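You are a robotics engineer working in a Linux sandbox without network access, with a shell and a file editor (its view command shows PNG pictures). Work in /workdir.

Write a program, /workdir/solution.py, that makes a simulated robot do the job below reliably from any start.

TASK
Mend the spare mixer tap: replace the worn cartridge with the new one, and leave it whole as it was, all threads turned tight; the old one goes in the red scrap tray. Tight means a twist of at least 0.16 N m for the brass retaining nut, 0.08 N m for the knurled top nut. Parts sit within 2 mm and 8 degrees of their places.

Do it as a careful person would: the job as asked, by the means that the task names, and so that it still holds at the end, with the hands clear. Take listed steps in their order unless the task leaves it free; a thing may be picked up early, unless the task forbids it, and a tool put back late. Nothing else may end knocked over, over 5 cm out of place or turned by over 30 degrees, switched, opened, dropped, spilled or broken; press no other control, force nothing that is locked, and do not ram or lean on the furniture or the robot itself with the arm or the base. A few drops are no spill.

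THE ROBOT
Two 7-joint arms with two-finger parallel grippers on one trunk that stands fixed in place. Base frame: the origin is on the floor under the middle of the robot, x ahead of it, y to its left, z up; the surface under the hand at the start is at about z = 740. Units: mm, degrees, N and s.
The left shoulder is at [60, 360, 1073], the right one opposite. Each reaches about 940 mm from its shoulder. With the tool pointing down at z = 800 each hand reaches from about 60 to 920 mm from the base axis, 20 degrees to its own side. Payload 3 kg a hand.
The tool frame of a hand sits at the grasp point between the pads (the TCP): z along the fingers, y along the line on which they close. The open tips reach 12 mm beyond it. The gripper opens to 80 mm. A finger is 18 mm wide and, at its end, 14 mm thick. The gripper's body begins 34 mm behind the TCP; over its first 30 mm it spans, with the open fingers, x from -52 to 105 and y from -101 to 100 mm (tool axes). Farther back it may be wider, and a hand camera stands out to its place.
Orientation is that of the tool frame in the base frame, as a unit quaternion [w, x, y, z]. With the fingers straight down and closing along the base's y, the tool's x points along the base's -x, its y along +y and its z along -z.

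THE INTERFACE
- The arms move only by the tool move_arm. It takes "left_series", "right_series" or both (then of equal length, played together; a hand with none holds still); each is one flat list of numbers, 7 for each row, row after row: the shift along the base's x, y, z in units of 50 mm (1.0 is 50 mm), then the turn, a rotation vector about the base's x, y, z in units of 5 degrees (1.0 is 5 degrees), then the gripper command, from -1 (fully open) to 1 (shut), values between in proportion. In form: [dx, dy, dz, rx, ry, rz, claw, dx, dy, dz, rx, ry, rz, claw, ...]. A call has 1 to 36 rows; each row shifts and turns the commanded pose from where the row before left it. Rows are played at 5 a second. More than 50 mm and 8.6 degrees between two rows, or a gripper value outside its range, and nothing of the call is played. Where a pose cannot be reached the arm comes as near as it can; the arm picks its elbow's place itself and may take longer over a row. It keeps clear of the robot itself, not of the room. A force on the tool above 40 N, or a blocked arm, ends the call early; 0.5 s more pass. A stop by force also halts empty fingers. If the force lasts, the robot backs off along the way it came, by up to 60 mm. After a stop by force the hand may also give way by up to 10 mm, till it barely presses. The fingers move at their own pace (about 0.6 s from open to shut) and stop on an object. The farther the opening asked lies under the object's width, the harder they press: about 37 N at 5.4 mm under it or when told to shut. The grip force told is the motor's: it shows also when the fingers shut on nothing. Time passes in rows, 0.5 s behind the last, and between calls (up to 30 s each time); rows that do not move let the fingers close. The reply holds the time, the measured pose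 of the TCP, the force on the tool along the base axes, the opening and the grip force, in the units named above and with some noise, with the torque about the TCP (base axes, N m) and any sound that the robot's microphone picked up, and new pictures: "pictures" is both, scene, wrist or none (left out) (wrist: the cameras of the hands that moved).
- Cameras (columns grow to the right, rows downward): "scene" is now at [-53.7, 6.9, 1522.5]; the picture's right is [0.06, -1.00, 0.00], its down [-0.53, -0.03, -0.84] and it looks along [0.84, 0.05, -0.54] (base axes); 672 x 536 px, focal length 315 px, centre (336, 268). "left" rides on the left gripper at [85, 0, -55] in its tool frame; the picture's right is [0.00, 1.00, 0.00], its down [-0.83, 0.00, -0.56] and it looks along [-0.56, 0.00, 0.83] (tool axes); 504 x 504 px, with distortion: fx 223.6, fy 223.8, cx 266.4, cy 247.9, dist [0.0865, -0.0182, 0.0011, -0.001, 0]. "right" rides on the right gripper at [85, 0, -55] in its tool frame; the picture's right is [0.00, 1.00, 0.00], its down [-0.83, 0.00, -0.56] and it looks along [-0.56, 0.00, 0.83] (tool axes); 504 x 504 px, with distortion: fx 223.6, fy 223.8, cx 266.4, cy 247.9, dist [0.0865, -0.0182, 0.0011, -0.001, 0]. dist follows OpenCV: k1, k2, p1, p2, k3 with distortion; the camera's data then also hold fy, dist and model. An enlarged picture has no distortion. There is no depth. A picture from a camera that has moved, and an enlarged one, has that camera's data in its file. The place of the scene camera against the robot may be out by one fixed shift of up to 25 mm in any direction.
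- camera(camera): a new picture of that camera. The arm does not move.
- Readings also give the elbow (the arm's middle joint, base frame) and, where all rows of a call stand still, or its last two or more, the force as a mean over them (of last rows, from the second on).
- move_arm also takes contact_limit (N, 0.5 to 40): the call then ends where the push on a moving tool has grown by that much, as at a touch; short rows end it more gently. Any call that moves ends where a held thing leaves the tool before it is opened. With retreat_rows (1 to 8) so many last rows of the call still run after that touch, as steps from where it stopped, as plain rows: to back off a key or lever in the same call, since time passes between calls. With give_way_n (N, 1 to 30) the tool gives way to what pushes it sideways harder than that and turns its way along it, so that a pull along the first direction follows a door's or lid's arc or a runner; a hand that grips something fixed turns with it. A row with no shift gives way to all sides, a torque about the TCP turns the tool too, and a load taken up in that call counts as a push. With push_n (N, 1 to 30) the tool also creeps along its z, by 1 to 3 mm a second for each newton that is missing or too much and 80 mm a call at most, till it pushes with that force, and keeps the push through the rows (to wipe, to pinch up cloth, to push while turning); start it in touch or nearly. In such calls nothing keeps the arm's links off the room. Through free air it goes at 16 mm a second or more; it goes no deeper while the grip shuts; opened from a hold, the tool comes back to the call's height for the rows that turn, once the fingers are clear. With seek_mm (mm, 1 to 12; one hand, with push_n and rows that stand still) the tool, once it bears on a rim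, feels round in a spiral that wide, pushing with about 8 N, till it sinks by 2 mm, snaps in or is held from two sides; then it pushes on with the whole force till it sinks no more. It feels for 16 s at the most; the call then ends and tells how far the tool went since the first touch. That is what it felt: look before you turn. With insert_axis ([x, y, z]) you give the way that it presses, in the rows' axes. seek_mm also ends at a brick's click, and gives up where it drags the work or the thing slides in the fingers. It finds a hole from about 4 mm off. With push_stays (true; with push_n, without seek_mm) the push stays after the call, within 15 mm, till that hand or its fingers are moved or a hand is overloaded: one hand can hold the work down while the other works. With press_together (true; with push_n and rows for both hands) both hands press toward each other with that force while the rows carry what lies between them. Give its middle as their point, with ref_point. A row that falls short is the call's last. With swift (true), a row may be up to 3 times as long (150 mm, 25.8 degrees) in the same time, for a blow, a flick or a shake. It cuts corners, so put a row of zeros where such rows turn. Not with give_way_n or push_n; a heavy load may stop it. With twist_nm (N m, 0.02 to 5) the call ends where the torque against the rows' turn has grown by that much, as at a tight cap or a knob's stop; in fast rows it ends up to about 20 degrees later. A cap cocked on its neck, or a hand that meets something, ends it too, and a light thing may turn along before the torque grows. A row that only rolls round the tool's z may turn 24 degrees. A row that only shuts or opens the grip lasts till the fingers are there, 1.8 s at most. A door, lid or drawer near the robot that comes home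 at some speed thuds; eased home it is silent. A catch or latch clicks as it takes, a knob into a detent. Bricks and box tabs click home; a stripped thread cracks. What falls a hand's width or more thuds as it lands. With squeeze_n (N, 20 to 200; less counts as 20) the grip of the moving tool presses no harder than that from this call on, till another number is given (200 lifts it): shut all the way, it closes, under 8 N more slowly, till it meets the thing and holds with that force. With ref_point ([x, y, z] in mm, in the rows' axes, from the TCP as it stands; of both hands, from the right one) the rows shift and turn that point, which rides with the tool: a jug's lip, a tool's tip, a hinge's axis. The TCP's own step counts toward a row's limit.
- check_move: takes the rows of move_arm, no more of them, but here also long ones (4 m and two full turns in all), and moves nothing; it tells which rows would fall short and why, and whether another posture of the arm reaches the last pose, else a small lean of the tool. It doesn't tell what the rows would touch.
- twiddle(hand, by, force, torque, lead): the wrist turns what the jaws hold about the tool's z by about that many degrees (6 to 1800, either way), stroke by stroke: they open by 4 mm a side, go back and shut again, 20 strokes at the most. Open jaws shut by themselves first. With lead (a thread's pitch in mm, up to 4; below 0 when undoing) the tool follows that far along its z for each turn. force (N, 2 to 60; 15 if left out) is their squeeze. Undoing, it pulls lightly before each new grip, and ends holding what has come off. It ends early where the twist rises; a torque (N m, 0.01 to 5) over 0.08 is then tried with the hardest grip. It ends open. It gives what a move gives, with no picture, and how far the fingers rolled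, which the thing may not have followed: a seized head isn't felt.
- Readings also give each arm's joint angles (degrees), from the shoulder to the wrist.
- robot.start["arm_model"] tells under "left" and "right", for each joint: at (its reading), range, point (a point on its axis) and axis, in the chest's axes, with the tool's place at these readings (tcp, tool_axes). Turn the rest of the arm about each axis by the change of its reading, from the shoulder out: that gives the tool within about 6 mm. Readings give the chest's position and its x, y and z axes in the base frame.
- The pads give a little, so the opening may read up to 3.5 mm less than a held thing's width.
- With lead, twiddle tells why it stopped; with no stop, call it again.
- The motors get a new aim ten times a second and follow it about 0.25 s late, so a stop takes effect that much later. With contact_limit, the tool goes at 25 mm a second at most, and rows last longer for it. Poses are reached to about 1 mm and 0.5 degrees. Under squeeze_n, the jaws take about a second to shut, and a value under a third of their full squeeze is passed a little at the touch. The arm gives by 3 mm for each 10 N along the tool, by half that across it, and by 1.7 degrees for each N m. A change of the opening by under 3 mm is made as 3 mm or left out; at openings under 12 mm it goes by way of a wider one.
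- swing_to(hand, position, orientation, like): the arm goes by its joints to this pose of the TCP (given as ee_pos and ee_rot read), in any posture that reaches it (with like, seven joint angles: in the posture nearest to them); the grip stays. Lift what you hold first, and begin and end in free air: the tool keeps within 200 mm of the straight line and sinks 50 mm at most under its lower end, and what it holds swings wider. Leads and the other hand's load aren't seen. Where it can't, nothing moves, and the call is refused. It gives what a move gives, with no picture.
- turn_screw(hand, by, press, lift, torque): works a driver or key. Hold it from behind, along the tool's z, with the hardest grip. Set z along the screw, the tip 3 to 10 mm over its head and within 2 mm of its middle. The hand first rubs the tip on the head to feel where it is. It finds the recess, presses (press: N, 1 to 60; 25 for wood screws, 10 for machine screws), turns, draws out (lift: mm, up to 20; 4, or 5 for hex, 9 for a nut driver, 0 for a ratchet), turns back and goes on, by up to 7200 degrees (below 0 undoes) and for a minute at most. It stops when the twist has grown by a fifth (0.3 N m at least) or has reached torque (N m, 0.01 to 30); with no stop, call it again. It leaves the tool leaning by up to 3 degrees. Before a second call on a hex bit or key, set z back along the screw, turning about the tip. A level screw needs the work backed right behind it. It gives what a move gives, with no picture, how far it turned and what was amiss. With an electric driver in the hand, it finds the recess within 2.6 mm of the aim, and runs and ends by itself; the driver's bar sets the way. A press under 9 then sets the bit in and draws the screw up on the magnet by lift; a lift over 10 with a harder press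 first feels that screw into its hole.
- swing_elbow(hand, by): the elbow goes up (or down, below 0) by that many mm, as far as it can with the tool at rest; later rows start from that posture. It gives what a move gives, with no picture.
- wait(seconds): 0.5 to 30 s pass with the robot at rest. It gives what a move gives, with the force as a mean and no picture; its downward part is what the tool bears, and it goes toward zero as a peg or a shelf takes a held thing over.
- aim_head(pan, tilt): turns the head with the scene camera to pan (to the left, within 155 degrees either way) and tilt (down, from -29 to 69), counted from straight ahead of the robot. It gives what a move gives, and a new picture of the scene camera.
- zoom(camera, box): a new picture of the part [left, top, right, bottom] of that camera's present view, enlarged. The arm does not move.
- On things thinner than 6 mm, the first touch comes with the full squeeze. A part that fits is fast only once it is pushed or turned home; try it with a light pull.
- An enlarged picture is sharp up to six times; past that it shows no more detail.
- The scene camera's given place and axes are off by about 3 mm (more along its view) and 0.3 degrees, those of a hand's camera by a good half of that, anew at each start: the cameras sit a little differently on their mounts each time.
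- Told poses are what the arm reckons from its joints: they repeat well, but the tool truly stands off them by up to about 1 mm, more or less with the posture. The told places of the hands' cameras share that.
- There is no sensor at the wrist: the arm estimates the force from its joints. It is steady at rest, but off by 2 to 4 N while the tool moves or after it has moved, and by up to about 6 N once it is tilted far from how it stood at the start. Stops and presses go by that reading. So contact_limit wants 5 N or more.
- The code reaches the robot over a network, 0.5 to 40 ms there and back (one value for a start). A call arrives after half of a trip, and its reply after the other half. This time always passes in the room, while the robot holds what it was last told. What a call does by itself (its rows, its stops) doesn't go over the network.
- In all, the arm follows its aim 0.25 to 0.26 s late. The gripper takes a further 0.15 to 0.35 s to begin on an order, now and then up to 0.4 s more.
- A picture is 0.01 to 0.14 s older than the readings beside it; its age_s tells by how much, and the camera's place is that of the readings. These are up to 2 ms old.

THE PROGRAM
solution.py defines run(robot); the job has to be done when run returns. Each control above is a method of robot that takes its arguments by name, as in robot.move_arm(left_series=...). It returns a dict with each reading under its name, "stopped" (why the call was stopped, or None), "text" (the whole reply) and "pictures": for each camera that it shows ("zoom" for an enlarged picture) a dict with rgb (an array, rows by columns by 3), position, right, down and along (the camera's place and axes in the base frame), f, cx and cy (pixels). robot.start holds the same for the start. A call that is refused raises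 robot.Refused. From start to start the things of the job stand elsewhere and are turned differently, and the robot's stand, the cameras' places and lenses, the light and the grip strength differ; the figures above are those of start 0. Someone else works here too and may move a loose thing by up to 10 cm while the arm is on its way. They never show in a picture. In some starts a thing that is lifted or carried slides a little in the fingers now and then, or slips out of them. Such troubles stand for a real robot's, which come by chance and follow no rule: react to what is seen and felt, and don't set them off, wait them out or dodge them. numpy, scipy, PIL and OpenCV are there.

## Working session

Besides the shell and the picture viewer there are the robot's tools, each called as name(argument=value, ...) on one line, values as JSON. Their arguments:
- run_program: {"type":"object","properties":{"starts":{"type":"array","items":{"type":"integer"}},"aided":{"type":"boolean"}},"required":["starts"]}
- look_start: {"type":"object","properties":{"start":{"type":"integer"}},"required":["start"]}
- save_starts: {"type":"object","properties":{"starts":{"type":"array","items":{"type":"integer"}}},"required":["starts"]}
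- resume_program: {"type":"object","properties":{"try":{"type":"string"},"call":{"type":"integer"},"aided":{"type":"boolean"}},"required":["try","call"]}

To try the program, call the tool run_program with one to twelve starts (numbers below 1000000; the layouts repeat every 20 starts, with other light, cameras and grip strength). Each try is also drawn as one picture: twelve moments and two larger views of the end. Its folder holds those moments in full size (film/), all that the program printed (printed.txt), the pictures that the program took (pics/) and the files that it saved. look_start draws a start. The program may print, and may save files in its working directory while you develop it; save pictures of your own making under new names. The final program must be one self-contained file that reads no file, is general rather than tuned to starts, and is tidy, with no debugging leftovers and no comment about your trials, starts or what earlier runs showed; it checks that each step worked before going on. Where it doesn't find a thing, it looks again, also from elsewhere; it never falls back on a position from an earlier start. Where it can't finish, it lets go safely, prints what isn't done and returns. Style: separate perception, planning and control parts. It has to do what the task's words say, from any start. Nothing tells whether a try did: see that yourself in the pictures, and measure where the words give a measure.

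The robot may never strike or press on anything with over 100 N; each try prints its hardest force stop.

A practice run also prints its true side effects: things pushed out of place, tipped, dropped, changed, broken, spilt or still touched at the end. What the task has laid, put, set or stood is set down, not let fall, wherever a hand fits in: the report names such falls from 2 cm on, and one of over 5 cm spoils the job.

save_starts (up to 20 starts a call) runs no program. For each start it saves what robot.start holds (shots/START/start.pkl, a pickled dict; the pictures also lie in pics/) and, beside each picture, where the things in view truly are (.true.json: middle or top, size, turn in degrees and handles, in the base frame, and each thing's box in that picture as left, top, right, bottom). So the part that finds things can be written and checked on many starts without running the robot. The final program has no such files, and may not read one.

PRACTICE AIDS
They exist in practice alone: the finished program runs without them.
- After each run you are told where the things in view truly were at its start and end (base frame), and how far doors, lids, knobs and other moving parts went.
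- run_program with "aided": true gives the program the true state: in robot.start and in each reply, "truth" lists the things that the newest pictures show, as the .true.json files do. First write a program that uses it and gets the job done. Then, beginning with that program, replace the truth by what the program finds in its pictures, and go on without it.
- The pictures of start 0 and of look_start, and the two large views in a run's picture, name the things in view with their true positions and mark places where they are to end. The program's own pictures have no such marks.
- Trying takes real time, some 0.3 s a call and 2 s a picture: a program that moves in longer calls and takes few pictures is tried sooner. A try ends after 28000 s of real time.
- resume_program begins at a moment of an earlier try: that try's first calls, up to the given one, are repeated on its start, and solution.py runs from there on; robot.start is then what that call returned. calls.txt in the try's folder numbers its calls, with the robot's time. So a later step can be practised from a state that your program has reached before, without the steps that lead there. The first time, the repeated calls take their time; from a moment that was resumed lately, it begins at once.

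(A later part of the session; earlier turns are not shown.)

```bash
cd /workdir; cat > lg.sh <<'EOF'
#!/bin/bash
# lg.sh run from to : compact log between call numbers
awk -v a=${2:-0} -v b=${3:-9999} '/^  [0-9]+ /{n=$1} /^Traceback/{exit} n>=a&&n<=b' /workdir/runs/$1/log.txt | grep -v ' wait ' | sed -E "s/stopped in row ([0-9]+) \([a-z]+ hand\): the force on the tool changed.{0,60}/STOPF \1/; s/stopped in row ([0-9]+) \([a-z]+ hand\): the torque grew.{0,70}/STOPT \1/; s/contact_limit/cl/; s/[{}']//g; s/ +/ /g; s/ move / /; s/\([0-9]+ guesses 0\.[0-9]s\)//; s/\[ /[/g" | cut -c1-${W:-230}
EOF
chmod +x lg.sh; ./lg.sh 016_start0 13
```

```text
 13 r n7 t 10.3 [419.5 -420.2 1049.8] yaw 0.0 tilt 0.3 q7 -4.2 F [0.4, 2.9, -1.1] Tz -0.11 w 80.0 g 0.1 
> take_off top nut
 14 l n7 t 12.6 [808. 119.2 943.6] yaw -3.4 tilt 0.2 q7 16.8 F [-0.8, 0.8, 0.3] Tz 0.32 w 66.0 g 0.1 
 #16 find_tap<g score 0.72 [824.39 118.43 738.75] yaw -3.7 tilt 0.0 
 #17 find_tap<g score 0.77 [824.37 118.45 738.75] yaw -3.7 tilt 0.0 
 #17 fit_part<inspect score 0.73 [824.82 118.38 899.36] yaw -3.7 tilt 0.0 
 = seat top nut [0.46 -0.04 160.61] yaw -0.0 tilt 0.0
> grasp left top nut 
 18 l n1 t 15.0 [824.8 118.2 932.8] yaw -3.8 tilt 0.3 q7 15.3 F [0.2, -0.5, -0.2] Tz 0.22 w 66.0 g 0.1 
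 20 l n5 cl: 10 t 17.5 [825.1 118. 913.4] yaw -3.8 tilt 0.2 q7 15.5 F [-0.2, 1.0, -0.2] Tz 0.42 w 66.0 g 0.1 
 21 l n1 squeeze_n: 200 t 19.0 [825.2 118.2 913.6] yaw -3.8 tilt 0.2 q7 15.5 F [-0.5, 2.0, 0.2] Tz 0.45 w 22.6 g 37.2 
 22 l n4 twist_nm: 0.9 t 20.4 [824.8 119.5 913.9] yaw 86.8 tilt 0.3 q7 103.3 F [-10.7, 5.6, 1.6] Tz 0.28 w 22.6 g 36.7 
 23 l n16 t 26.1 [825.6 117.5 913. ] yaw 146.3 tilt 0.1 q7 -189.7 F [1.3, 0.0, 0.0] Tz 0.31 w 22.0 g 37.5 
 24 l n14 twist_nm: 0.9 t 29.4 [824.1 117.1 913.6] yaw 86.4 tilt 0.1 q7 102.2 F [-5.5, 1.6, 0.1] Tz 0.34 w 22.0 g 37.1 
 25 l n16 t 35.2 [824.9 117.8 913.8] yaw 146.3 tilt 0.1 q7 -190.1 F [-0.4, 0.3, -0.4] Tz 0.24 w 22.3 g 36.8 
 26 l n14 twist_nm: 0.9 t 38.5 [824.3 117.6 914.5] yaw 86.6 tilt 0.3 q7 102.0 F [-7.6, 1.8, 1.7] Tz 0.34 w 22.3 g 36.9 
 27 l n16 t 43.9 [825.3 117.5 913.3] yaw 146.3 tilt 0.2 q7 -190.7 F [0.7, 0.4, -0.6] Tz 0.24 w 22.6 g 37.3 
 28 l n14 twist_nm: 0.9 t 47.2 [824.2 117.1 913.9] yaw 86.7 tilt 0.2 q7 101.8 F [0.0, -2.0, 0.5] Tz 0.47 w 22.6 g 37.5 
 29 l n16 t 51.9 [825.1 117.9 913.4] yaw 146.4 tilt 0.1 q7 -190.5 F [-1.0, -1.0, -0.3] Tz 0.06 w 22.3 g 37.2 
 30 l n14 twist_nm: 0.9 t 55.2 [824.2 117.4 914. ] yaw 86.7 tilt 0.1 q7 101.7 F [-8.8, 2.7, 0.7] Tz 0.12 w 22.3 g 37.0 
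 31 l n13 t 60.6 [825. 118.8 913.9] yaw -153.8 tilt 0.2 q7 -132.1 F [-2.9, 2.0, -0.5] Tz 0.36 w 22.6 g 37.5 
 32 l n9 twist_nm: 0.9 t 62.9 [824.2 117.7 914.2] yaw 41.6 tilt 0.3 q7 57.9 F [-6.7, 2.0, -0.1] Tz 0.15 w 22.6 g 36.8 
 33 l n10 cl: 10 t 65.5 [825.3 118. 940.1] yaw 41.3 tilt 0.2 q7 57.9 F [-0.5, 0.2, -1.1] Tz 0.17 w 22.6 g 37.1 
> set_down left 
 34 l n11 t 69.1 [626.2 146. 778.3] yaw -3.4 tilt 0.3 q7 18.1 F [0.6, 0.0, 0.0] Tz 0.35 w 22.6 g 37.3 
 #36 held_pose<check_load score 0.83 [628.24 146.01 766.19] yaw -3.3 tilt 0.4 
 = held top nut [-2.2 0.07 12.02] [-0.11 -0.07 0.1 ]
 37 l n6 cl: 10 t 71.9 [623.5 145.6 752.4] yaw -3.4 tilt 0.3 q7 18.9 F [-0.5, 0.9, -1.2] Tz 0.49 w 22.6 g 37.3 
 38 l n10 cl: 6 t 73.5 [624. 145.7 752.1] yaw -3.6 tilt 0.2 q7 18.3 F [-0.1, 0.3, -0.7] Tz 0.47 w 22.6 g 37.1 [STOPF 6
 39 l n1 t 74.7 [624. 145.7 752.1] yaw -3.6 tilt 0.2 q7 18.3 F [0.0, 0.6, -0.2] Tz 0.44 w 36.6 g 0.1 
 40 l n1 t 75.4 [623.5 145.7 780.1] yaw -3.6 tilt 0.2 q7 18.3 F [-0.6, -0.4, -0.8] Tz 0.29 w 36.6 g 0.0 
> take_off lever
 41 l n9 t 78.4 [808.8 119.6 942.3] yaw -3.7 tilt 0.6 q7 14.5 F [-0.1, 0.2, -1.0] Tz 0.19 w 65.7 g 0.0 
 #43 find_tap<g score 0.63 [824.38 118.58 737.81] yaw -3.6 tilt 0.0 
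 #44 find_tap<g score 0.59 [824.21 118.52 739.25] yaw -3.6 tilt 0.0 
 #44 fit_part<inspect score 0.52 [823.72 118.56 886.65] yaw -4.3 tilt 0.0 
 #44 fit_part<inspect score 0.52 [823.69 118.57 886.71] yaw -7.2 tilt 0.0 
 #44 fit_part<inspect score 0.84 [825.08 118.46 885.89] yaw -4.0 tilt 5.0 
 = seat lever [0.3 0. 147.03] yaw -1.3 tilt 3.9
> grasp left lever 
 45 l n1 t 80.8 [822. 118.3 920.2] yaw -5.0 tilt 3.8 q7 13.4 F [-0.3, 1.0, -0.4] Tz 0.29 w 65.7 g 0.1 
 47 l n6 cl: 10 t 83.6 [822.8 118.4 900. ] yaw -5.0 tilt 3.9 q7 13.4 F [0.0, 0.1, -0.3] Tz 0.29 w 65.7 g 0.1 
 48 l n1 squeeze_n: 200 t 84.7 [822.8 118.4 900. ] yaw -5.0 tilt 3.9 q7 13.4 F [0.1, 0.2, -0.3] Tz 0.29 w 41.5 g 37.4 
 49 l n16 cl: 21 t 88.4 [823.7 118.8 943.3] yaw -5.0 tilt 3.9 q7 13.3 F [0.3, 0.2, -0.5] Tz 0.17 w 41.5 g 36.8 
> set_down left 
 50 l n12 t 91.9 [629.7 220.4 780.5] yaw -3.9 tilt 0.5 q7 11.0 F [0.1, -0.3, -1.3] Tz 0.36 w 41.5 g 37.4 
 #52 held_pose<check_load score 0.81 [630.56 220.71 767.27] yaw -3.9 tilt 0.5 
 = held lever [-0.8 0.09 13.44] [0.1 0.06 0.03]
 53 l n6 cl: 10 t 94.7 [629.9 220.6 755.9] yaw -3.8 tilt 0.4 q7 10.6 F [0.6, 0.4, -1.0] Tz 0.35 w 41.5 g 37.3 
 54 l n10 cl: 6 t 97.0 [629.7 220.9 752.8] yaw -3.8 tilt 0.4 q7 10.6 F [0.5, 0.1, 0.2] Tz 0.44 w 41.5 g 37.1 [STOPF 9
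 55 l n1 t 97.9 [629.7 221. 752.8] yaw -3.8 tilt 0.4 q7 10.6 F [0.9, 0.1, -0.1] Tz 0.43 w 55.5 g 0.0 
 56 l n1 t 98.6 [628.8 221.1 780.7] yaw -3.8 tilt 0.2 q7 10.4 F [0.7, -0.3, -1.1] Tz 0.27 w 55.5 g 0.0 
> take_off dome cover
 57 l n10 t 101.4 [808.5 118.9 942.9] yaw -3.7 tilt 0.4 q7 14.7 F [0.3, 0.2, -0.9] Tz 0.12 w 66.3 g 0.0 
 #59 find_tap<g score 0.76 [824.57 118.55 738.72] yaw -3.7 tilt 0.0 
 #60 find_tap<g score 0.84 [824.85 118.47 738.59] yaw -3.7 tilt 0.0 
 #60 fit_part<inspect score 0.88 [824.98 118.44 866.89] yaw -3.7 tilt 0.0 
 = seat dome cover [0.14 -0.03 128.3 ] yaw -0.0 tilt 0.0
> grasp left dome cover 
 61 l n1 t 103.6 [825.1 118. 908.7] yaw -3.8 tilt 0.3 q7 14.2 F [-0.1, 1.0, 2.3] Tz 0.15 w 66.3 g 0.1 
 63 l n7 cl: 10 t 106.5 [824.7 118.4 880.5] yaw -3.7 tilt 0.2 q7 14.3 F [0.3, 0.6, -0.5] Tz 0.26 w 66.3 g 0.1 
 64 l n1 squeeze_n: 200 t 108.0 [824.7 118.2 880.5] yaw -3.7 tilt 0.2 q7 14.3 F [0.2, 0.5, 0.1] Tz 0.31 w 48.0 g 37.1 
 65 l n19 cl: 21 t 112.3 [824.7 117.8 943.2] yaw -3.7 tilt 0.2 q7 14.2 F [1.0, 0.5, -0.1] Tz 0.03 w 48.0 g 36.2 [heard: pop]
> set_down left 
 66 l n11 t 116.0 [621.5 71. 781.2] yaw -3.7 tilt 0.1 q7 25.8 F [0.5, -0.1, 0.9] Tz 0.2 w 48.0 g 36.2 
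 #68 held_pose<check_load score 0.91 [621.5 71.25 767.32] yaw -3.8 tilt 1.4 
 = held dome cover [-0.35 0.07 13.48] [0.01 -1.65 0. ]
 69 l n6 cl: 10 t 118.8 [621.6 71.1 754.6] yaw -3.8 tilt 1.8 q7 25.0 F [-0.4, -0.2, -0.1] Tz 0.42 w 48.0 g 36.3 
 70 l n10 cl: 6 t 120.2 [621.7 70.9 753. ] yaw -3.8 tilt 1.8 q7 25.1 F [0.3, 0.8, 0.9] Tz 0.45 w 48.0 g 36.2 [STOPF 4
 71 l n1 t 121.3 [621.7 70.9 752.9] yaw -3.8 tilt 1.8 q7 25.1 F [0.4, 0.9, 0.7] Tz 0.45 w 62.0 g 0.1 
 72 l n1 t 122.2 [621.3 71.8 785.6] yaw -3.7 tilt 1.8 q7 24.9 F [0.4, -0.1, -0.4] Tz 0.14 w 62.0 g 0.0 
> take_off brass nut
 73 l n9 t 125.2 [809.3 120.4 942.4] yaw -3.8 tilt 0.4 q7 14.8 F [-0.1, 0.1, -0.1] Tz 0.03 w 66.0 g 0.1 
 #75 find_tap<g score 0.80 [824.43 118.13 738.94] yaw -3.8 tilt 0.0 
 #76 find_tap<g score 0.86 [824.44 118.12 738.95] yaw -3.8 tilt 0.0 
 #76 fit_part<inspect score 0.91 [824.22 118.13 862.14] yaw -3.4 tilt 0.0 
 = seat brass nut [-0.22 -0.01 123.19] yaw 0.4 tilt 0.0
> grasp left brass nut 
 77 l n1 t 127.2 [823.9 118.2 901.9] yaw -3.3 tilt 0.4 q7 14.8 F [0.3, 0.5, 0.9] Tz 0.13 w 66.0 g 0.0 
 79 l n5 cl: 10 t 129.8 [823.8 118.5 881.8] yaw -3.3 tilt 0.2 q7 14.8 F [0.7, 0.8, -0.5] Tz 0.24 w 66.0 g 0.1 
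 80 l n1 squeeze_n: 200 t 131.6 [823.8 118.4 881.7] yaw -3.3 tilt 0.2 q7 14.8 F [0.7, 0.9, -1.0] Tz 0.23 w 37.5 g 37.3 
 81 l n4 twist_nm: 0.9 t 132.9 [824.2 117.7 882.1] yaw 87.0 tilt 0.1 q7 102.1 F [2.0, 0.4, -0.1] Tz 0.36 w 37.5 g 37.1 
 82 l n16 t 138.4 [825.2 118.1 882.3] yaw 146.6 tilt 0.1 q7 -189.0 F [7.7, -1.0, 0.4] Tz 0.34 w 37.5 g 37.2 
 83 l n14 twist_nm: 0.9 t 141.7 [824.5 117.4 883.4] yaw 86.8 tilt 0.1 q7 101.6 F [1.8, 0.3, 0.1] Tz 0.24 w 37.5 g 37.2 
 84 l n16 t 146.9 [824.2 118.5 883.3] yaw 146.5 tilt 0.2 q7 -189.1 F [0.1, 2.4, -0.7] Tz 0.34 w 37.5 g 37.3 
 85 l n14 twist_nm: 0.9 t 150.2 [824.5 118.6 884.4] yaw 87.1 tilt 0.0 q7 101.6 F [-1.8, 2.9, 1.7] Tz 0.32 w 37.5 g 36.4 
 86 l n13 t 155.5 [824.2 118.1 884.2] yaw -153.5 tilt 0.1 q7 -130.9 F [0.0, 0.8, 0.1] Tz 0.15 w 37.5 g 37.0 
 87 l n11 twist_nm: 0.9 t 158.2 [824.5 118.5 885.2] yaw 86.9 tilt 0.2 q7 101.5 F [-2.3, 3.8, -1.5] Tz 0.25 w 37.5 g 37.0 
 88 l n13 t 163.9 [824.1 118. 885.5] yaw -153.2 tilt 0.1 q7 -130.7 F [0.2, 0.3, 0.0] Tz 0.25 w 37.5 g 37.4 
 89 l n9 twist_nm: 0.9 t 166.2 [824.6 118.3 886.4] yaw 42.1 tilt 0.0 q7 58.1 F [0.5, 2.6, -0.8] Tz 0.35 w 37.5 g 36.9 
 90 l n16 cl: 10 t 169.9 [824.7 118.2 942.5] yaw 41.8 tilt 0.0 q7 58.2 F [0.1, 0.6, -1.0] Tz 0.12 w 37.5 g 37.4 
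> set_down left 
 91 l n14 t 172.1 [729.5 230.7 939.2] yaw 18.5 tilt 0.4 q7 28.1 F [1.6, -0.8, 0.4] Tz 0.34 w 0.0 g 28.2 [heard: thud, stopped in row 5 (left hand): the held thing left the tool; the commanded pose is now the measured one]
! set_down left the brass nut slipped out of the fingers
```

View /workdir/runs/016_start0/film.png

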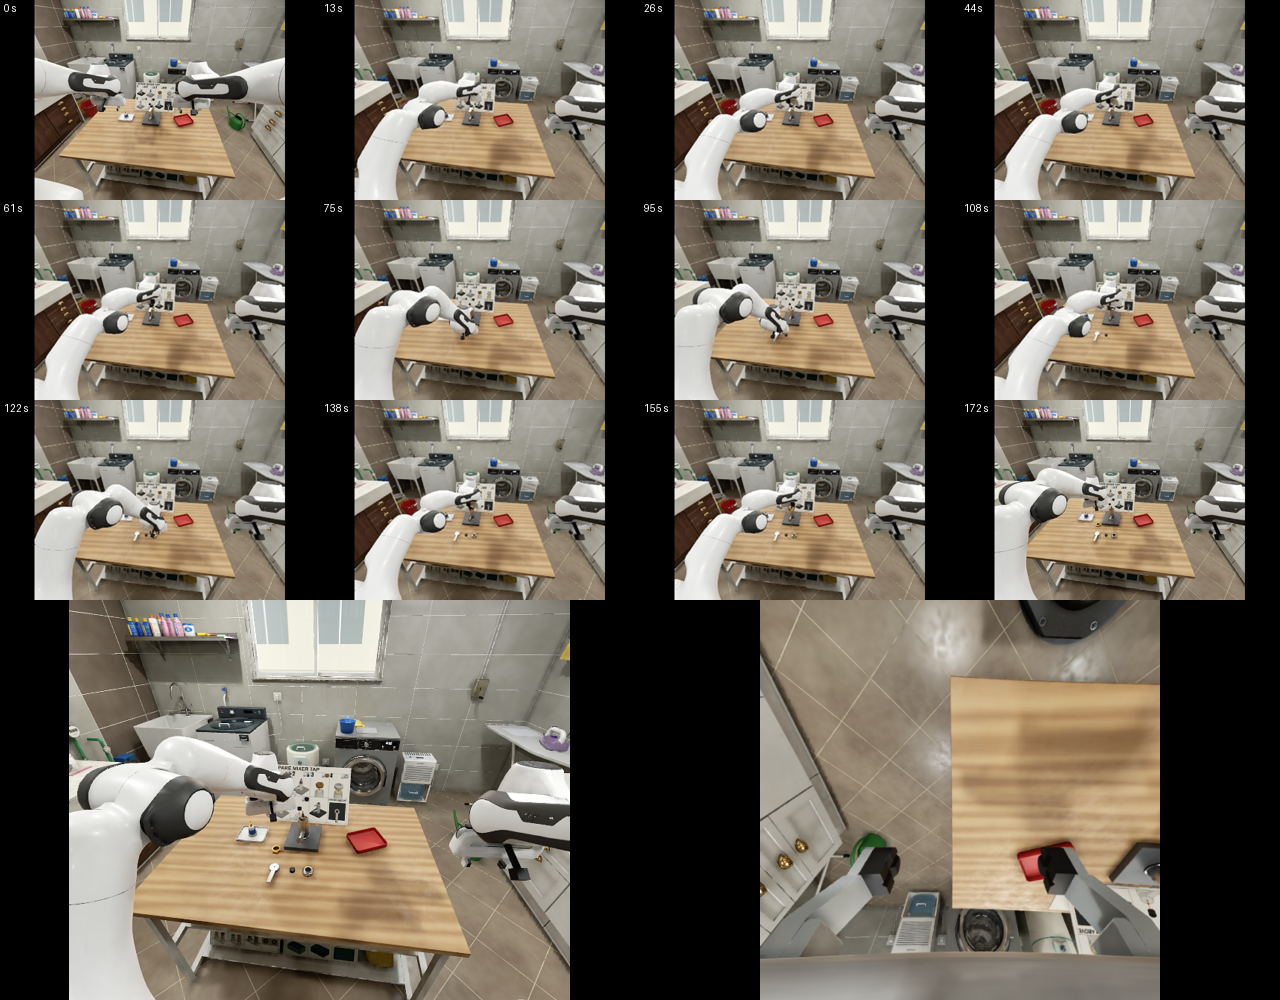

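```bash
cd /workdir && ls . src dev runs && wc -l src/*.py && cat src/10_head.py src/20_shape.py src/30_parts.py
```

```text
.:
__pycache__
build.sh
dev
last.sh
lg.sh
mont.py
pics
runs
shots
solution.py
src
start0
tmp

dev:
a1.py
core.py
data.py
lib0.py
m1.py
m2.py
m3.py
m4.py
m5.py
m6.py
m7.py
m8.py
pads.py
sets.py
t1.py
tape.py
tune.py
wrap.py
x.py

runs:
002_start0
003_start0
004_start0
005_start0
006_start0
007_start0
008_start0
009_start0
010_start0
011_start0
012_start0
013_start0
013_start1
013_start4
013_start5
013_start8
013_start9
014_start0
015_start2
015_start3
015_start4
015_start8
016_start0
016_start1

src:
10_head.py
20_shape.py
30_parts.py
40_view.py
50_fit.py
55_eye.py
60_plan.py
70_arm.py
80_job.py
   85 src/10_head.py
  131 src/20_shape.py
  106 src/30_parts.py
   92 src/40_view.py
   81 src/50_fit.py
  112 src/55_eye.py
   94 src/60_plan.py
  156 src/70_arm.py
  217 src/80_job.py
 1074 total
"""Replace the cartridge of the spare mixer tap.

Perception fits three-dimensional edge models of the parts to the hand cameras' pictures.
Planning picks arms, grips, resting places and paths. Control moves the arms and feels for
contact. The job at the end of the file strings these together and checks every step.
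Lengths are in mm, angles in degrees, forces in N and torques in N m.
"""
import itertools
from dataclasses import dataclass, field

import cv2
import numpy as np
from scipy.spatial.transform import Rotation

X, Y, Z = np.eye(3)


class Trouble(Exception):
    """A step did not work out."""


# ======================================================================== geometry

def turn(axis, degrees):
    return Rotation.from_rotvec(np.asarray(axis, float) * degrees, degrees=True).as_matrix()


def rotvec(matrix):
    return Rotation.from_matrix(matrix).as_rotvec(degrees=True)


def norm(vector):
    return float(np.linalg.norm(vector))


def unit(vectors):
    vectors = np.asarray(vectors, float)
    return vectors / np.maximum(np.linalg.norm(vectors, axis=-1, keepdims=True), 1e-9)


def wrap(angle, period=360.0):
    return (angle + period / 2) % period - period / 2


def angle_between(a, b):
    return float(np.degrees(np.arccos(np.clip(unit(a) @ unit(b), -1, 1))))


class Pose:
    """A place p and an orientation R. Poses compose with @ and map points when called."""

    def __init__(self, p=(0, 0, 0), R=np.eye(3)):
        self.p, self.R = np.array(p, float), np.array(R, float)

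    def __call__(self, points):
        return np.asarray(points, float) @ self.R.T + self.p

    def __matmul__(self, other):
        return Pose(self(other.p), self.R @ other.R)

    def inverse(self):
        return Pose(-self.p @ self.R, self.R.T)

    def shifted(self, by):
        return Pose(self.p + by, self.R)

    def at_height(self, z):
        return Pose([self.p[0], self.p[1], z], self.R)

    @property
    def yaw(self):
        return float(np.degrees(np.arctan2(-self.R[0, 1], self.R[1, 1])))

    @property
    def tilt(self):
        return angle_between(self.R[:, 2], Z)


def upright(p, yaw=0.0):
    return Pose(p, turn(Z, yaw))


def fingers_down(p, yaw=0.0, pitch=0.0):
    """A tool pose; a positive pitch swings the fingers away from the camera's side."""
    return Pose(p, turn(Z, yaw) @ turn(Y, 180 - pitch))


# ======================================================================== perception: shapes

SKIN = 0.12          # solids are thinned by this much, so that they do not hide their own edges


def clip_rays(points, rays, normals, offsets):
    """The stretch of each ray, between 0 and 1, that lies behind all of the planes."""
    rate = rays @ normals.T + 1e-12
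    crossing = (np.subtract(offsets, SKIN) - points @ normals.T) / rate
    return np.where(rate < 0, crossing, 0).max(1, initial=0), np.where(rate > 0, crossing, 1).min(1, initial=1)


class Shape:
    """The edges of a thing in its own frame, and the solids that can hide them."""

    def __init__(self, spacing=1.5):
        self.spacing = spacing
        self.points, self.tangents = np.zeros((0, 3)), np.zeros((0, 3))
        self.horizons, self.solids = [], []

    def _add(self, points, tangents):
        self.points = np.vstack([self.points, points])
        self.tangents = np.vstack([self.tangents, tangents])
        return self

    def _segment(self, a, b):
        a, b = np.array(a, float), np.array(b, float)
        count = max(1, round(norm(b - a) / self.spacing))
        return a + (b - a) * (np.arange(count)[:, None] + 0.5) / count, np.tile(unit(b - a), (count, 1))

    def line(self, *corners):
        for a, b in zip(corners, corners[1:]):
            self._add(*self._segment(a, b))
        return self

    def loop(self, *corners):
        return self.line(*corners, corners[0])

    def rings(self, *radii_and_heights):
        for radius, z in radii_and_heights:
            a = np.linspace(0, 2 * np.pi, max(16, round(2 * np.pi * radius / self.spacing)), endpoint=False)
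            self._add(np.c_[radius * np.cos(a), radius * np.sin(a), 0 * a + z], np.c_[-np.sin(a), np.cos(a), 0 * a])
        return self

    def lathe(self, *profile, bore=0.0):
        """A solid of revolution, from (radius, height) pairs in rising order."""
        radii, heights = np.array(profile, float).T

        def cuts(points, rays):
            enter, leave = clip_rays(points, rays, np.array([-Z, Z]), [-heights[0], heights[-1]])
            level = np.maximum((rays[:, :2] ** 2).sum(1), 1e-9)
            nearest = -(points[:, :2] * rays[:, :2]).sum(1) / level
            half = np.sqrt(np.maximum(0, nearest ** 2 + ((radii.max() - SKIN) ** 2 - (points[:, :2] ** 2).sum(1)) / level))
            enter, leave = np.maximum(enter, nearest - half), np.minimum(leave, nearest + half)
            on_the_way = points + rays * np.linspace(enter, leave, 7)[..., None]
            r = np.hypot(on_the_way[..., 0], on_the_way[..., 1])
            inside = (r < np.interp(on_the_way[..., 2], heights, radii) - 0.9 * SKIN) & (r >= (bore and bore + SKIN))
            return (enter < leave) & inside.any(0)
        self.solids.append(cuts)
        return self

    def cylinder(self, radius, low, high, bore=0.0):
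        def horizon(eye):
            spread = np.arccos(min(1.0, radius / max(norm(eye[:2]), 1e-6)))
            for a in np.arctan2(eye[1], eye[0]) + np.array([spread, -spread]) if spread else ():
                yield self._segment(*[(radius * np.cos(a), radius * np.sin(a), z) for z in (low, high)])
        self.horizons.append(horizon)
        return self.lathe((radius, low), (radius, high), bore=bore)

    def shoulder(self, radius, top, rounding, bore=0.0):
        """The rounded upper end of a cylinder."""
        centres = Shape(self.spacing).rings((radius - rounding, top - rounding))
        outward = unit(centres.points * [1, 1, 0])

        def horizon(eye):
            out, up = ((eye - centres.points) * outward).sum(1), eye[2] - centres.points[:, 2]
            for sign in (1, -1):
                slope = np.arctan2(up, out) + sign * np.arccos(np.minimum(1, rounding / np.hypot(out, up)))
                points = centres.points + rounding * (outward * np.cos(slope)[:, None] + np.outer(np.sin(slope), Z))
                on_it = (slope > 0) & (slope < np.pi / 2)
                yield points[on_it], centres.tangents[on_it]
        self.horizons.append(horizon)
        return self.lathe(*[(radius - rounding * (1 - np.cos(a)), top - rounding * (1 - np.sin(a)))
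                            for a in np.linspace(0, np.pi / 2, 7)], bore=bore)

    def prism(self, corners, low, high, bore=0.0, edges=True):
        """A convex upright prism; the corners run anticlockwise."""
        corners = np.array(corners, float)
        outward = np.cross(np.c_[unit(np.roll(corners, -1, 0) - corners), np.zeros(len(corners))], Z)
        normals, offsets = np.vstack([outward, -Z, Z]), np.r_[(outward[:, :2] * corners).sum(1), -low, high]

        def cuts(points, rays):
            enter, leave = clip_rays(points, rays, normals, offsets)
            ends = points + rays * np.array([enter, leave])[..., None]
            return (enter < leave) & (np.hypot(ends[..., 0], ends[..., 1]) >= (bore and bore + SKIN)).any(0)
        self.solids.append(cuts)
        if edges:
            for z in (low, high):
                self.loop(*[(x, y, z) for x, y in corners])
            for x, y in corners:
                self.line((x, y, low), (x, y, high))
        return self

    def box(self, xs, ys, zs, edges=True):
        return self.prism([(xs[0], ys[0]), (xs[1], ys[0]), (xs[1], ys[1]), (xs[0], ys[1])], *zs, edges=edges)

    def join(self, other, pose=Pose(), edges=True):
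        back = pose.inverse()
        self.solids += [lambda points, rays, cuts=cuts: cuts(back(points), rays @ pose.R) for cuts in other.solids]
        if edges:
            self._add(pose(other.points), other.tangents @ pose.R.T)
            self.horizons += [lambda eye, horizon=horizon: [(pose(p), t @ pose.R.T) for p, t in horizon(back(eye))]
                              for horizon in other.horizons]
        return self

    def hides(self, points, eye):
        """Which of the points have one of the solids between them and the eye."""
        hidden = np.zeros(len(points), bool)
        for cuts in self.solids:
            hidden[~hidden] = cuts(points[~hidden], eye - points[~hidden])
        return hidden

    def seen_from(self, eye, most):
        """Points and tangents of the visible edges and outlines, out of about `most` evenly spread ones."""
        pieces = [(self.points, self.tangents)] + [piece for horizon in self.horizons for piece in horizon(eye)]
        points, tangents = (np.vstack(column) for column in zip(*pieces))
        chosen = np.arange(0, len(points), max(1, len(points) // most))
        chosen = chosen[~self.hides(points[chosen], eye)]
        return points[chosen], tangents[chosen]


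def pads_shape(opening):
    """The sharp edges of the grooved finger pads, in the tool's frame."""
    shape, half, back, thickness = Shape(0.5), 8.83, -5.1, 9.43
    for side in (1, -1):
        def at(x, inset, z):
            return x, side * (opening / 2 + inset), z
        shape.line(*[at(x, inset, back) for x, inset in
                     ((half, 8.4), (half, 0), (2.15, 0), (0, 1.5), (-2.15, 0), (-half, 0), (-half, 8.4))])
        shape.line(at(-half, 0, back), at(-half, 0, 1.7)).line(at(half, thickness, back), at(half, thickness, 7.4))
        shape.line(at(6.83, 0.5, 11.43), at(6.83, 8.4, 11.65))
    return shape


def gripper_shape(opening):
    shape = Shape().box((-52, 10), (-101, 101), (-90, -33), edges=False)
    for side in (1, -1):
        for near, far, zs in ((0, 14.5, (-5.5, 12)), (9, 27, (-17, -5)), (14, 42, (-34, -17))):
            shape.box((-9.3, 9.3), sorted(side * (opening / 2 + y) for y in (near, far)), zs, edges=False)
    return shape


def cartridge_shape():
    shape = Shape(1.0).cylinder(17.5, 3.5, 36).cylinder(13, 36, 50.2).cylinder(2.45, 68.6, 80.5)
    shape.rings((17.5, 3.5), (17.5, 36), (13, 36), (13, 50.2), (1.5, 82)).box((-4.4, 4.4), (-4.4, 4.4), (51, 68.6))
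    for side, x in itertools.product((1, -1), (0.7, -0.7)):
        shape.line((x, side * 13, 36), (x, side * 17.5, 36), (x, side * 17.5, 6))
    return shape


def brass_nut_shape():
    corners = [turn(Z, a)[:2, 0] * 19 / np.cos(np.pi / 6) for a in range(0, 360, 60)]
    return Shape(1.0).prism(corners, 6, 17, bore=13.45).lathe((20, 0), (20, 6), bore=13.45).rings((13.45, 17), (13.45, 0))


def dome_shape():
    shape = Shape(1.0).cylinder(24.5, 0, 10.75, bore=22.5).shoulder(24.5, 15.5, 4.75, bore=16)
    return shape.lathe((19.7, 15.4), (12.6, 18), bore=12.45).rings((12.45, 18), (24.5, 0))


def lever_shape():
    handle = Shape().box((-84, -19), (-9.5, 9.5), (-6, 0), edges=False)
    for z in (0, -6):
        handle.line((-20, -9.5, z), (-84, -9.5, z), (-84, 9.5, z), (-20, 9.5, z))
    hub = Shape(1.0).cylinder(21, 0.5, 12.4).lathe((21, 12.4), (19.5, 14))
    return hub.rings((21, 0.5), (21, 12.4), (19.5, 14), (3, 14)).join(handle, Pose(10 * Z, turn(Y, 7.2)))


def top_nut_shape():
    shape = Shape(0.8).cylinder(11.75, 0, 12.2).lathe((11.75, 12.2), (9.57, 14))
    return shape.rings((11.75, 0), (11.75, 12.2), (9.57, 14))


def tap_neck_shape():
    shape = Shape(1.0).cylinder(24, 100, 128, bore=20.9).lathe((24, 24), (24, 119), bore=17.8)
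    return shape.rings((24, 128), (20.9, 128))


def tap_stand_shape():
    spout = Shape(2.0).cylinder(12, 26, 108).rings((12, 108))
    shape = Shape(2.0).box((-84, 84), (-79, 79), (0, PLATE_TOP)).cylinder(24, PLATE_TOP, 100)
    return shape.join(spout, Pose(56.4 * Z, turn(Y, 15.8 - 90)))


def tray_shape():
    def outline(rounding, z):
        return np.array([[x * 70.4, y * 54, z] + rounding * turn(Z, 90 * quarter + a)[:, 0]
                         for quarter, (x, y) in enumerate(((1, 1), (-1, 1), (-1, -1), (1, -1))) for a in (0, 45, 90)])
    foot = outline(8.2, 0)
    return Shape(3.0).loop(*outline(9.6, 24.1)).loop(*foot).prism(foot[:, :2], 0, 24, edges=False)


@dataclass(eq=False)
class Part:
    """A part of the tap. Its frame lies at its foot, on its axis; when fitted it is turned like the tap's."""
    name: str
    shape: Shape
    height: float
    seat: float      # its foot over the tap's foot, when fitted
    grip: float      # the TCP over its foot
    width: float     # the jaws' reading on it
    period: float    # the turn after which it looks the same; 0 if it is round
    pitch: float = 0.0
    turns: int = 0

    @property
    def middle(self):
        return self.height / 2 * Z


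PLATE_TOP, TAP_RIM, TRAY_FLOOR, TRAY_RIM, HOLDER_FLOOR = 23.5, 128.0, 4.0, 25.0, 5.0
WORN = Part("worn cartridge", cartridge_shape(), height=82, seat=86.5, grip=55.5, width=24.8, period=180)
NEW = Part("new cartridge", cartridge_shape(), height=82, seat=86.5, grip=55.5, width=24.8, period=180)
BRASS_NUT = Part("brass nut", brass_nut_shape(), height=17, seat=123, grip=19.5, width=37.5, period=60, pitch=1.5, turns=3)
DOME = Part("dome cover", dome_shape(), height=18, seat=128.5, grip=13.5, width=48.0, period=0)
LEVER = Part("lever", lever_shape(), height=14, seat=147, grip=13.8, width=41.5, period=360)
TOP_NUT = Part("top nut", top_nut_shape(), height=14, seat=161, grip=14.0, width=22.6, period=0, pitch=0.8, turns=4)
TRAY_SHAPE = tray_shape()


def tap_shape(fitted, with_stand):
    shape = tap_neck_shape().join(tap_stand_shape(), edges=with_stand)
    for part in fitted:
        shape.join(part.shape, fitted[part])
    return shape
```

```bash
cd /workdir && cat src/40_view.py src/50_fit.py src/55_eye.py
```

```text
# ======================================================================== perception: pictures

def sample(image, uv):
    """Bilinear values of an image at an array of (column, row) places; zero outside it."""
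    flat = uv.reshape(-1, 2).astype(np.float32)
    count = len(flat)
    grid = np.vstack([flat, np.zeros((-count % 1024, 2), np.float32)]).reshape(-1, 1024, 2)
    values = cv2.remap(image, grid, None, cv2.INTER_LINEAR)
    return values.reshape(-1, *image.shape[2:])[:count].reshape(uv.shape[:-1] + image.shape[2:])


class View:
    """An enlarged picture with its camera's pose and what of the robot stands before it."""

    def __init__(self, picture, camera, blocker):
        self.f, self.centre = picture["f"], np.array([picture["cx"], picture["cy"]]) - 0.5
        self.rgb, self.camera, self.blocker = np.asarray(picture["rgb"], np.uint8), camera, blocker
        self.middle = np.array(self.rgb.shape[1::-1]) / 2
        self._tensor, self._fields = None, {}

    def project(self, points):
        local = (points - self.camera.p) @ self.camera.R
        return self.f * local[..., :2] / np.maximum(local[..., 2:], 1e-3) + self.centre

    def on_level(self, uv, z):
        """Where the sight line through a pixel meets the level z."""
        ray = self.camera.R @ np.r_[(np.asarray(uv) - self.centre) / self.f, 1]
        return self.camera.p + ray * (z - self.camera.p[2]) / ray[2]

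    def shows(self, points):
        uv = self.project(points)
        return ((uv > 3) & (uv < 2 * self.middle - 4)).all(-1)

    def pixels_per_mm(self, point):
        return self.f / max((point - self.camera.p) @ self.camera.R[:, 2], 20.0)

    def normals(self, points, tangents):
        along = unit(self.project(points + 0.2 * tangents) - self.project(points))
        return np.c_[-along[:, 1], along[:, 0]]

    @property
    def tensor(self):
        """Colour contrast per pixel: its strength, and the cosine and sine of twice its direction."""
        if self._tensor is None:
            image = cv2.GaussianBlur(np.log(self.rgb.astype(np.float32) + 40), (0, 0), 1.1)
            gx, gy = (cv2.Scharr(image, cv2.CV_32F, *order) / 32 for order in ((1, 0), (0, 1)))
            cos, sin = (gx * gx - gy * gy).mean(2), (2 * gx * gy).mean(2)
            power = np.hypot(cos, sin) + 1e-12
            self._tensor = np.dstack([np.sqrt(power), cos / power, sin / power]).astype(np.float32)
            self._tensor[..., 0] /= max(0.012, 5 * float(np.percentile(self._tensor[..., 0], 40)))
        return self._tensor

    def field(self, blur):
        """Thinned edges, smeared over `blur` pixels, as vectors of twice their direction."""
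        if blur not in self._fields:
            strength = np.ascontiguousarray(self.tensor[..., 0])
            angle = np.arctan2(self.tensor[..., 2], self.tensor[..., 1]) / 2
            step = np.dstack([np.cos(angle), np.sin(angle)])
            uv = np.dstack(np.meshgrid(np.arange(strength.shape[1]), np.arange(strength.shape[0])))
            ridge = (strength >= sample(strength, uv + step)) & (strength > sample(strength, uv - step))
            edges = self.tensor[..., 1:] * (ridge * edge_weight(strength))[..., None]
            smear = cv2.GaussianBlur(edges, (0, 0), blur) * blur * 2.5
            self._fields[blur] = (smear / np.maximum(1, np.linalg.norm(smear, axis=2))[..., None]).astype(np.float32)
        return self._fields[blur]

    def outline(self, shape, pose, most=4000):
        """The edges of a shape at this pose that the picture should show."""
        points, tangents = shape.seen_from(pose.inverse()(self.camera.p), most)
        shown = self.shows(pose(points)) & ~self.blocker.hides(pose(points), self.camera.p)
        return points[shown], tangents[shown]

    def nearest_edges(self, uv, normals, window):
        """Distance along each normal to the nearest like-directed edge, and how clear that is."""
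        offsets = np.arange(-window - 1, window + 1.01, 1.0)
        found = sample(self.tensor, uv[:, None] + normals[:, None] * offsets[:, None])
        before, here, after = found[:, :-2, 0], found[:, 1:-1, 0], found[:, 2:, 0]
        aligned = (found[:, 1:-1, 1:] * doubled(normals)[:, None]).sum(-1) > 0.75
        weight = ((here >= before) & (here > after) & aligned) * edge_weight(here)
        place = offsets[1:-1] + np.clip(0.5 * (after - before) / np.maximum(2 * here - before - after, 1e-6), -1, 1)
        best = (weight * np.exp(-(place / window) ** 2)).argmax(1)
        rows = np.arange(len(uv))
        return place[rows, best], weight[rows, best]


def edge_weight(strength):
    return np.clip((strength - 0.35) / 0.65, 0, 1)


def doubled(normals):
    return np.c_[normals[:, 0] ** 2 - normals[:, 1] ** 2, 2 * normals[:, 0] * normals[:, 1]]


# ======================================================================== perception: fitting

SHIFT_X, SHIFT_Y, SHIFT_Z, TURN_X, TURN_Y, TURN_Z = np.eye(6)
SHIFTS = [SHIFT_X, SHIFT_Y, SHIFT_Z]


@dataclass
class Fit:
    """A pose, and the share of the expected edges that the pictures show there."""
    pose: Pose
    score: float


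def moved(pose, twist):
    return Pose(pose.p + twist[:3], turn(twist[3:], 1) @ pose.R)


def edge_offsets(view, pose, outline, window):
    """For each edge point: its offset from the picture's edge, that edge's clarity, and how the pose moves it."""
    points = pose(outline[0])
    uv, normals = view.project(points), view.normals(points, outline[1] @ pose.R.T)
    offsets, weights = view.nearest_edges(uv, normals, window)
    slope = np.stack([((view.project(points + 0.1 * axis) - uv) * normals).sum(1) / 0.1 for axis in (X, Y, Z)], 1)
    return offsets, weights, np.c_[slope, np.radians(np.cross(points - pose.p, slope))]


def refine(views, shape, pose, freedoms, slack=1.5):
    """Pull the shape's edges onto those of the pictures, starting up to `slack` mm off."""
    freedoms = np.array(freedoms, float).reshape(-1, 6)
    for stage, share in enumerate((1.0, 1.0, 0.7, 0.5, 0.35, 0.25, 0.0, 0.0)):
        if stage % 4 == 0:
            outlines = [(view, view.outline(shape, pose)) for view in views]
            outlines = [(view, outline) for view, outline in outlines if len(outline[0]) > 12]
        if not outlines:
            return Fit(pose, 0.0)
        normal, right, agreement = 0.5 * np.eye(len(freedoms)), np.zeros(len(freedoms)), []
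        for view, outline in outlines:
            scale = view.pixels_per_mm(pose(outline[0].mean(0)))
            window = round(max(3, max(share * slack, 0.4) * scale))
            offsets, weights, slope = edge_offsets(view, pose, outline, window)
            agreement.append(weights * (np.abs(offsets) < max(1.2, 0.3 * scale)))
            weights = weights / (1 + (2.5 * offsets / window) ** 2)
            slope = slope @ freedoms.T
            normal += slope.T @ (slope * weights[:, None])
            right += slope.T @ (offsets * weights)
        pose = moved(pose, np.linalg.solve(normal, right) @ freedoms)
    return Fit(pose, float(np.concatenate(agreement).mean()))


def steps(span, step):
    count = int(np.ceil(span / step))
    return np.linspace(-span, span, 2 * count + 1)


def rough_scores(view, shape, pose, shifts, step):
    """How well the outline, shifted by each of `shifts`, lies on the picture's smeared edges."""
    points, tangents = view.outline(shape, pose, most=max(160, len(shape.points) // 6))
    if len(points) < 12:
        return np.zeros(len(shifts))
    points, tangents = pose(points), tangents @ pose.R.T
    edges = view.field(max(1.0, round(0.6 * step * view.pixels_per_mm(points.mean(0)))))
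    local = view.camera.inverse()(points).astype(np.float32) + (shifts @ view.camera.R).astype(np.float32)[:, None]
    found = sample(edges, local[..., :2] * (np.float32(view.f) / local[..., 2:]) + view.centre.astype(np.float32))
    return found.reshape(len(shifts), -1) @ doubled(view.normals(points, tangents)).ravel() / len(points)


def search(views, shape, guesses, spans, freedoms, step=1.5, keep=3):
    """The best fit within `spans` (three vectors, or fewer) of any of the guessed poses."""
    grids = [np.outer(steps(norm(span), step), unit(span)) for span in spans]
    shifts = np.array([sum(shift) for shift in itertools.product(*grids)])
    found = []
    for guess in guesses:
        scores = sum(rough_scores(view, shape, guess, shifts, step) for view in views)
        for _ in range(keep):
            best = scores.argmax()
            found.append(Fit(guess.shifted(shifts[best]), scores[best]))
            scores[np.linalg.norm(shifts - shifts[best], axis=1) < 1.8 * step] = -1
    found.sort(key=lambda fit: -fit.score)
    return max((refine(views, shape, fit.pose, freedoms, step) for fit in found[:keep]), key=lambda fit: fit.score)


# ======================================================================== perception: recognition

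class Eye:
    """A hand camera. It sits a little off its told place, which the finger pads reveal."""

    def __init__(self, robot, arm):
        self.robot, self.arm, self.lens = robot, arm, robot.start["pictures"][arm.side]
        told = Pose(self.lens["position"], np.array([self.lens[axis] for axis in ("right", "down", "along")]).T)
        self.mount = arm.pose.inverse() @ told

    def calibrate(self):
        self.arm.settle()
        tool, opening = self.arm.pose, self.arm.width
        views = [self.look(tool(side * (opening / 2 + 4) * Y), 22, Shape()) for side in (1, -1)]
        fit = search(views, pads_shape(opening), [tool], [7 * X, 7 * Y, 7 * Z], SHIFTS, step=0.8)
        if fit.score > 0.6:
            self.mount = fit.pose.inverse() @ views[0].camera
        return fit.score > 0.6

    def pixel(self, point):
        x, y, depth = (self.arm.pose @ self.mount).inverse()(point)
        ray = np.array([x, y]) / max(depth, 20.0)
        square, (k1, k2) = min(ray @ ray, 2.0), self.lens.get("dist", (0, 0))[:2]
        return self.lens["f"] * ray * (1 + k1 * square + k2 * square ** 2) + (self.lens["cx"], self.lens["cy"]), depth

    def look(self, point, radius, blocker=None):
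        """A picture of what lies within `radius` of a point, taken with the arm at rest."""
        self.arm.settle()
        size = np.array(self.lens["rgb"].shape[1::-1])
        centre, depth = self.pixel(point)
        half = int(np.clip(radius * self.lens["f"] / max(depth, 20.0), size.min() / 12, size.min() / 2 - 8))
        centre = np.clip(np.round(centre), half, size - half)
        box = [int(edge) for edge in (*(centre - half), *(centre + half))]
        picture = self.robot.zoom(camera=self.arm.side, box=box)["pictures"]["zoom"]
        return View(picture, self.arm.pose @ self.mount, blocker or self.hand_shape(self.arm.load))

    def hand_shape(self, load=None):
        shape = Shape().join(gripper_shape(self.arm.width), self.arm.pose)
        return shape.join(load.shape, self.arm.pose @ self.arm.load_pose) if load else shape

    def held_pose(self):
        """The pose of the held part in the tool's frame, or None if the picture does not show it."""
        self.arm.settle()
        part, tool = self.arm.load, self.arm.pose
        expected, (across, closing, along) = tool @ self.arm.load_pose, tool.R.T
        views = [self.look(expected(part.middle), max(part.width, part.height) / 2 + 12, self.hand_shape())]
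        freedoms = SHIFTS + [np.r_[0, 0, 0, axis] for axis in (closing, expected.R[:, 2])[:2 if part.period else 1]]
        fit = search(views, part.shape, [expected], [2 * across, 2 * along], freedoms, step=1.0)
        if fit.score < SURE:
            swung = [Pose(tool(6 * Z), turn(closing, a)) @ expected.shifted(-tool(6 * Z)) for a in steps(40, 5)]
            fit = best(fit, search(views, part.shape, swung, [9 * across, 12 * along], freedoms, keep=5))
        return tool.inverse() @ fit.pose if fit.score > LIKELY else None


SURE, LIKELY = 0.62, 0.45


def best(*fits):
    return max(fits, key=lambda fit: fit.score)


def sweep(view, shape, poses, radius, step, freedoms=(SHIFT_X, SHIFT_Y, TURN_Z)):
    """The best fit within `radius` of any of the poses on their level; the area is searched in tiles."""
    tile = radius / np.ceil(radius / (25 * step))
    places = np.arange(tile - radius, radius, 2 * tile)
    guesses = [pose.shifted([x, y, 0]) for pose in poses for x in places for y in places]
    return search([view], shape, guesses, [tile * X, tile * Y], freedoms, step, keep=5)


def spun(pose, span, step):
    return [Pose(pose.p, turn(Z, a) @ pose.R) for a in steps(span, step)]


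def is_red(r, g, b):
    return (r > 2.2 * g + 5) & (r > 1.7 * b + 5)


def is_blue(r, g, b):
    return (b > 1.8 * r + 5) & (b > 1.45 * g + 5)


def patches(view, colour, z, smallest, largest):
    """The middles of the coloured patches whose area in square mm would be in range on the level z."""
    mask = colour(*cv2.blur(view.rgb, (3, 3)).astype(float).transpose(2, 0, 1)).astype(np.uint8)
    _, _, stats, centres = cv2.connectedComponentsWithStats(cv2.morphologyEx(mask, cv2.MORPH_CLOSE, np.ones((5, 5))))
    places = [(view.on_level(centre, z), area) for centre, area in zip(centres[1:], stats[1:, cv2.CC_STAT_AREA])]
    return [p for p, area in places if smallest < area / view.pixels_per_mm(p) ** 2 < largest]


def clutter(view, spot, reference):
    """Zero where the picture shows a disc of bare table like that at `reference`, up to 1 elsewhere."""
    disc = np.array([(x, y, 0) for x in steps(48, 2) for y in steps(48, 2) if np.hypot(x, y) <= 48])
    image = np.log(cv2.blur(view.rgb, (5, 5)).astype(np.float32) + 20)
    change = sample(image, view.project(spot + disc)) - np.median(sample(image, view.project(reference + disc)), 0)
    odd = (np.ptp(change, axis=1) > 0.22) | (np.abs(change.mean(1)) > 0.7)
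    return float(np.where(view.shows(spot + disc), odd, 0.3).mean())


def part_freedoms(part):
    return SHIFTS + [TURN_Z] * bool(part.period)


def fit_part(view, part, guess, span=2.5):
    """A part that stands about as guessed, though it may be turned or lean a little."""
    spans, freedoms = [span * X, span * Y, 1.5 * Z], part_freedoms(part)
    fit = search([view], part.shape, [guess], spans, freedoms)
    if fit.score < SURE and part.period:
        fit = best(fit, search([view], part.shape, spun(guess, 30, 3), spans[:2], freedoms))
    leaning = refine([view], part.shape, fit.pose, freedoms + [TURN_X, TURN_Y], slack=2.5)
    return leaning if leaning.score > fit.score + 0.03 or part is LEVER else fit
```

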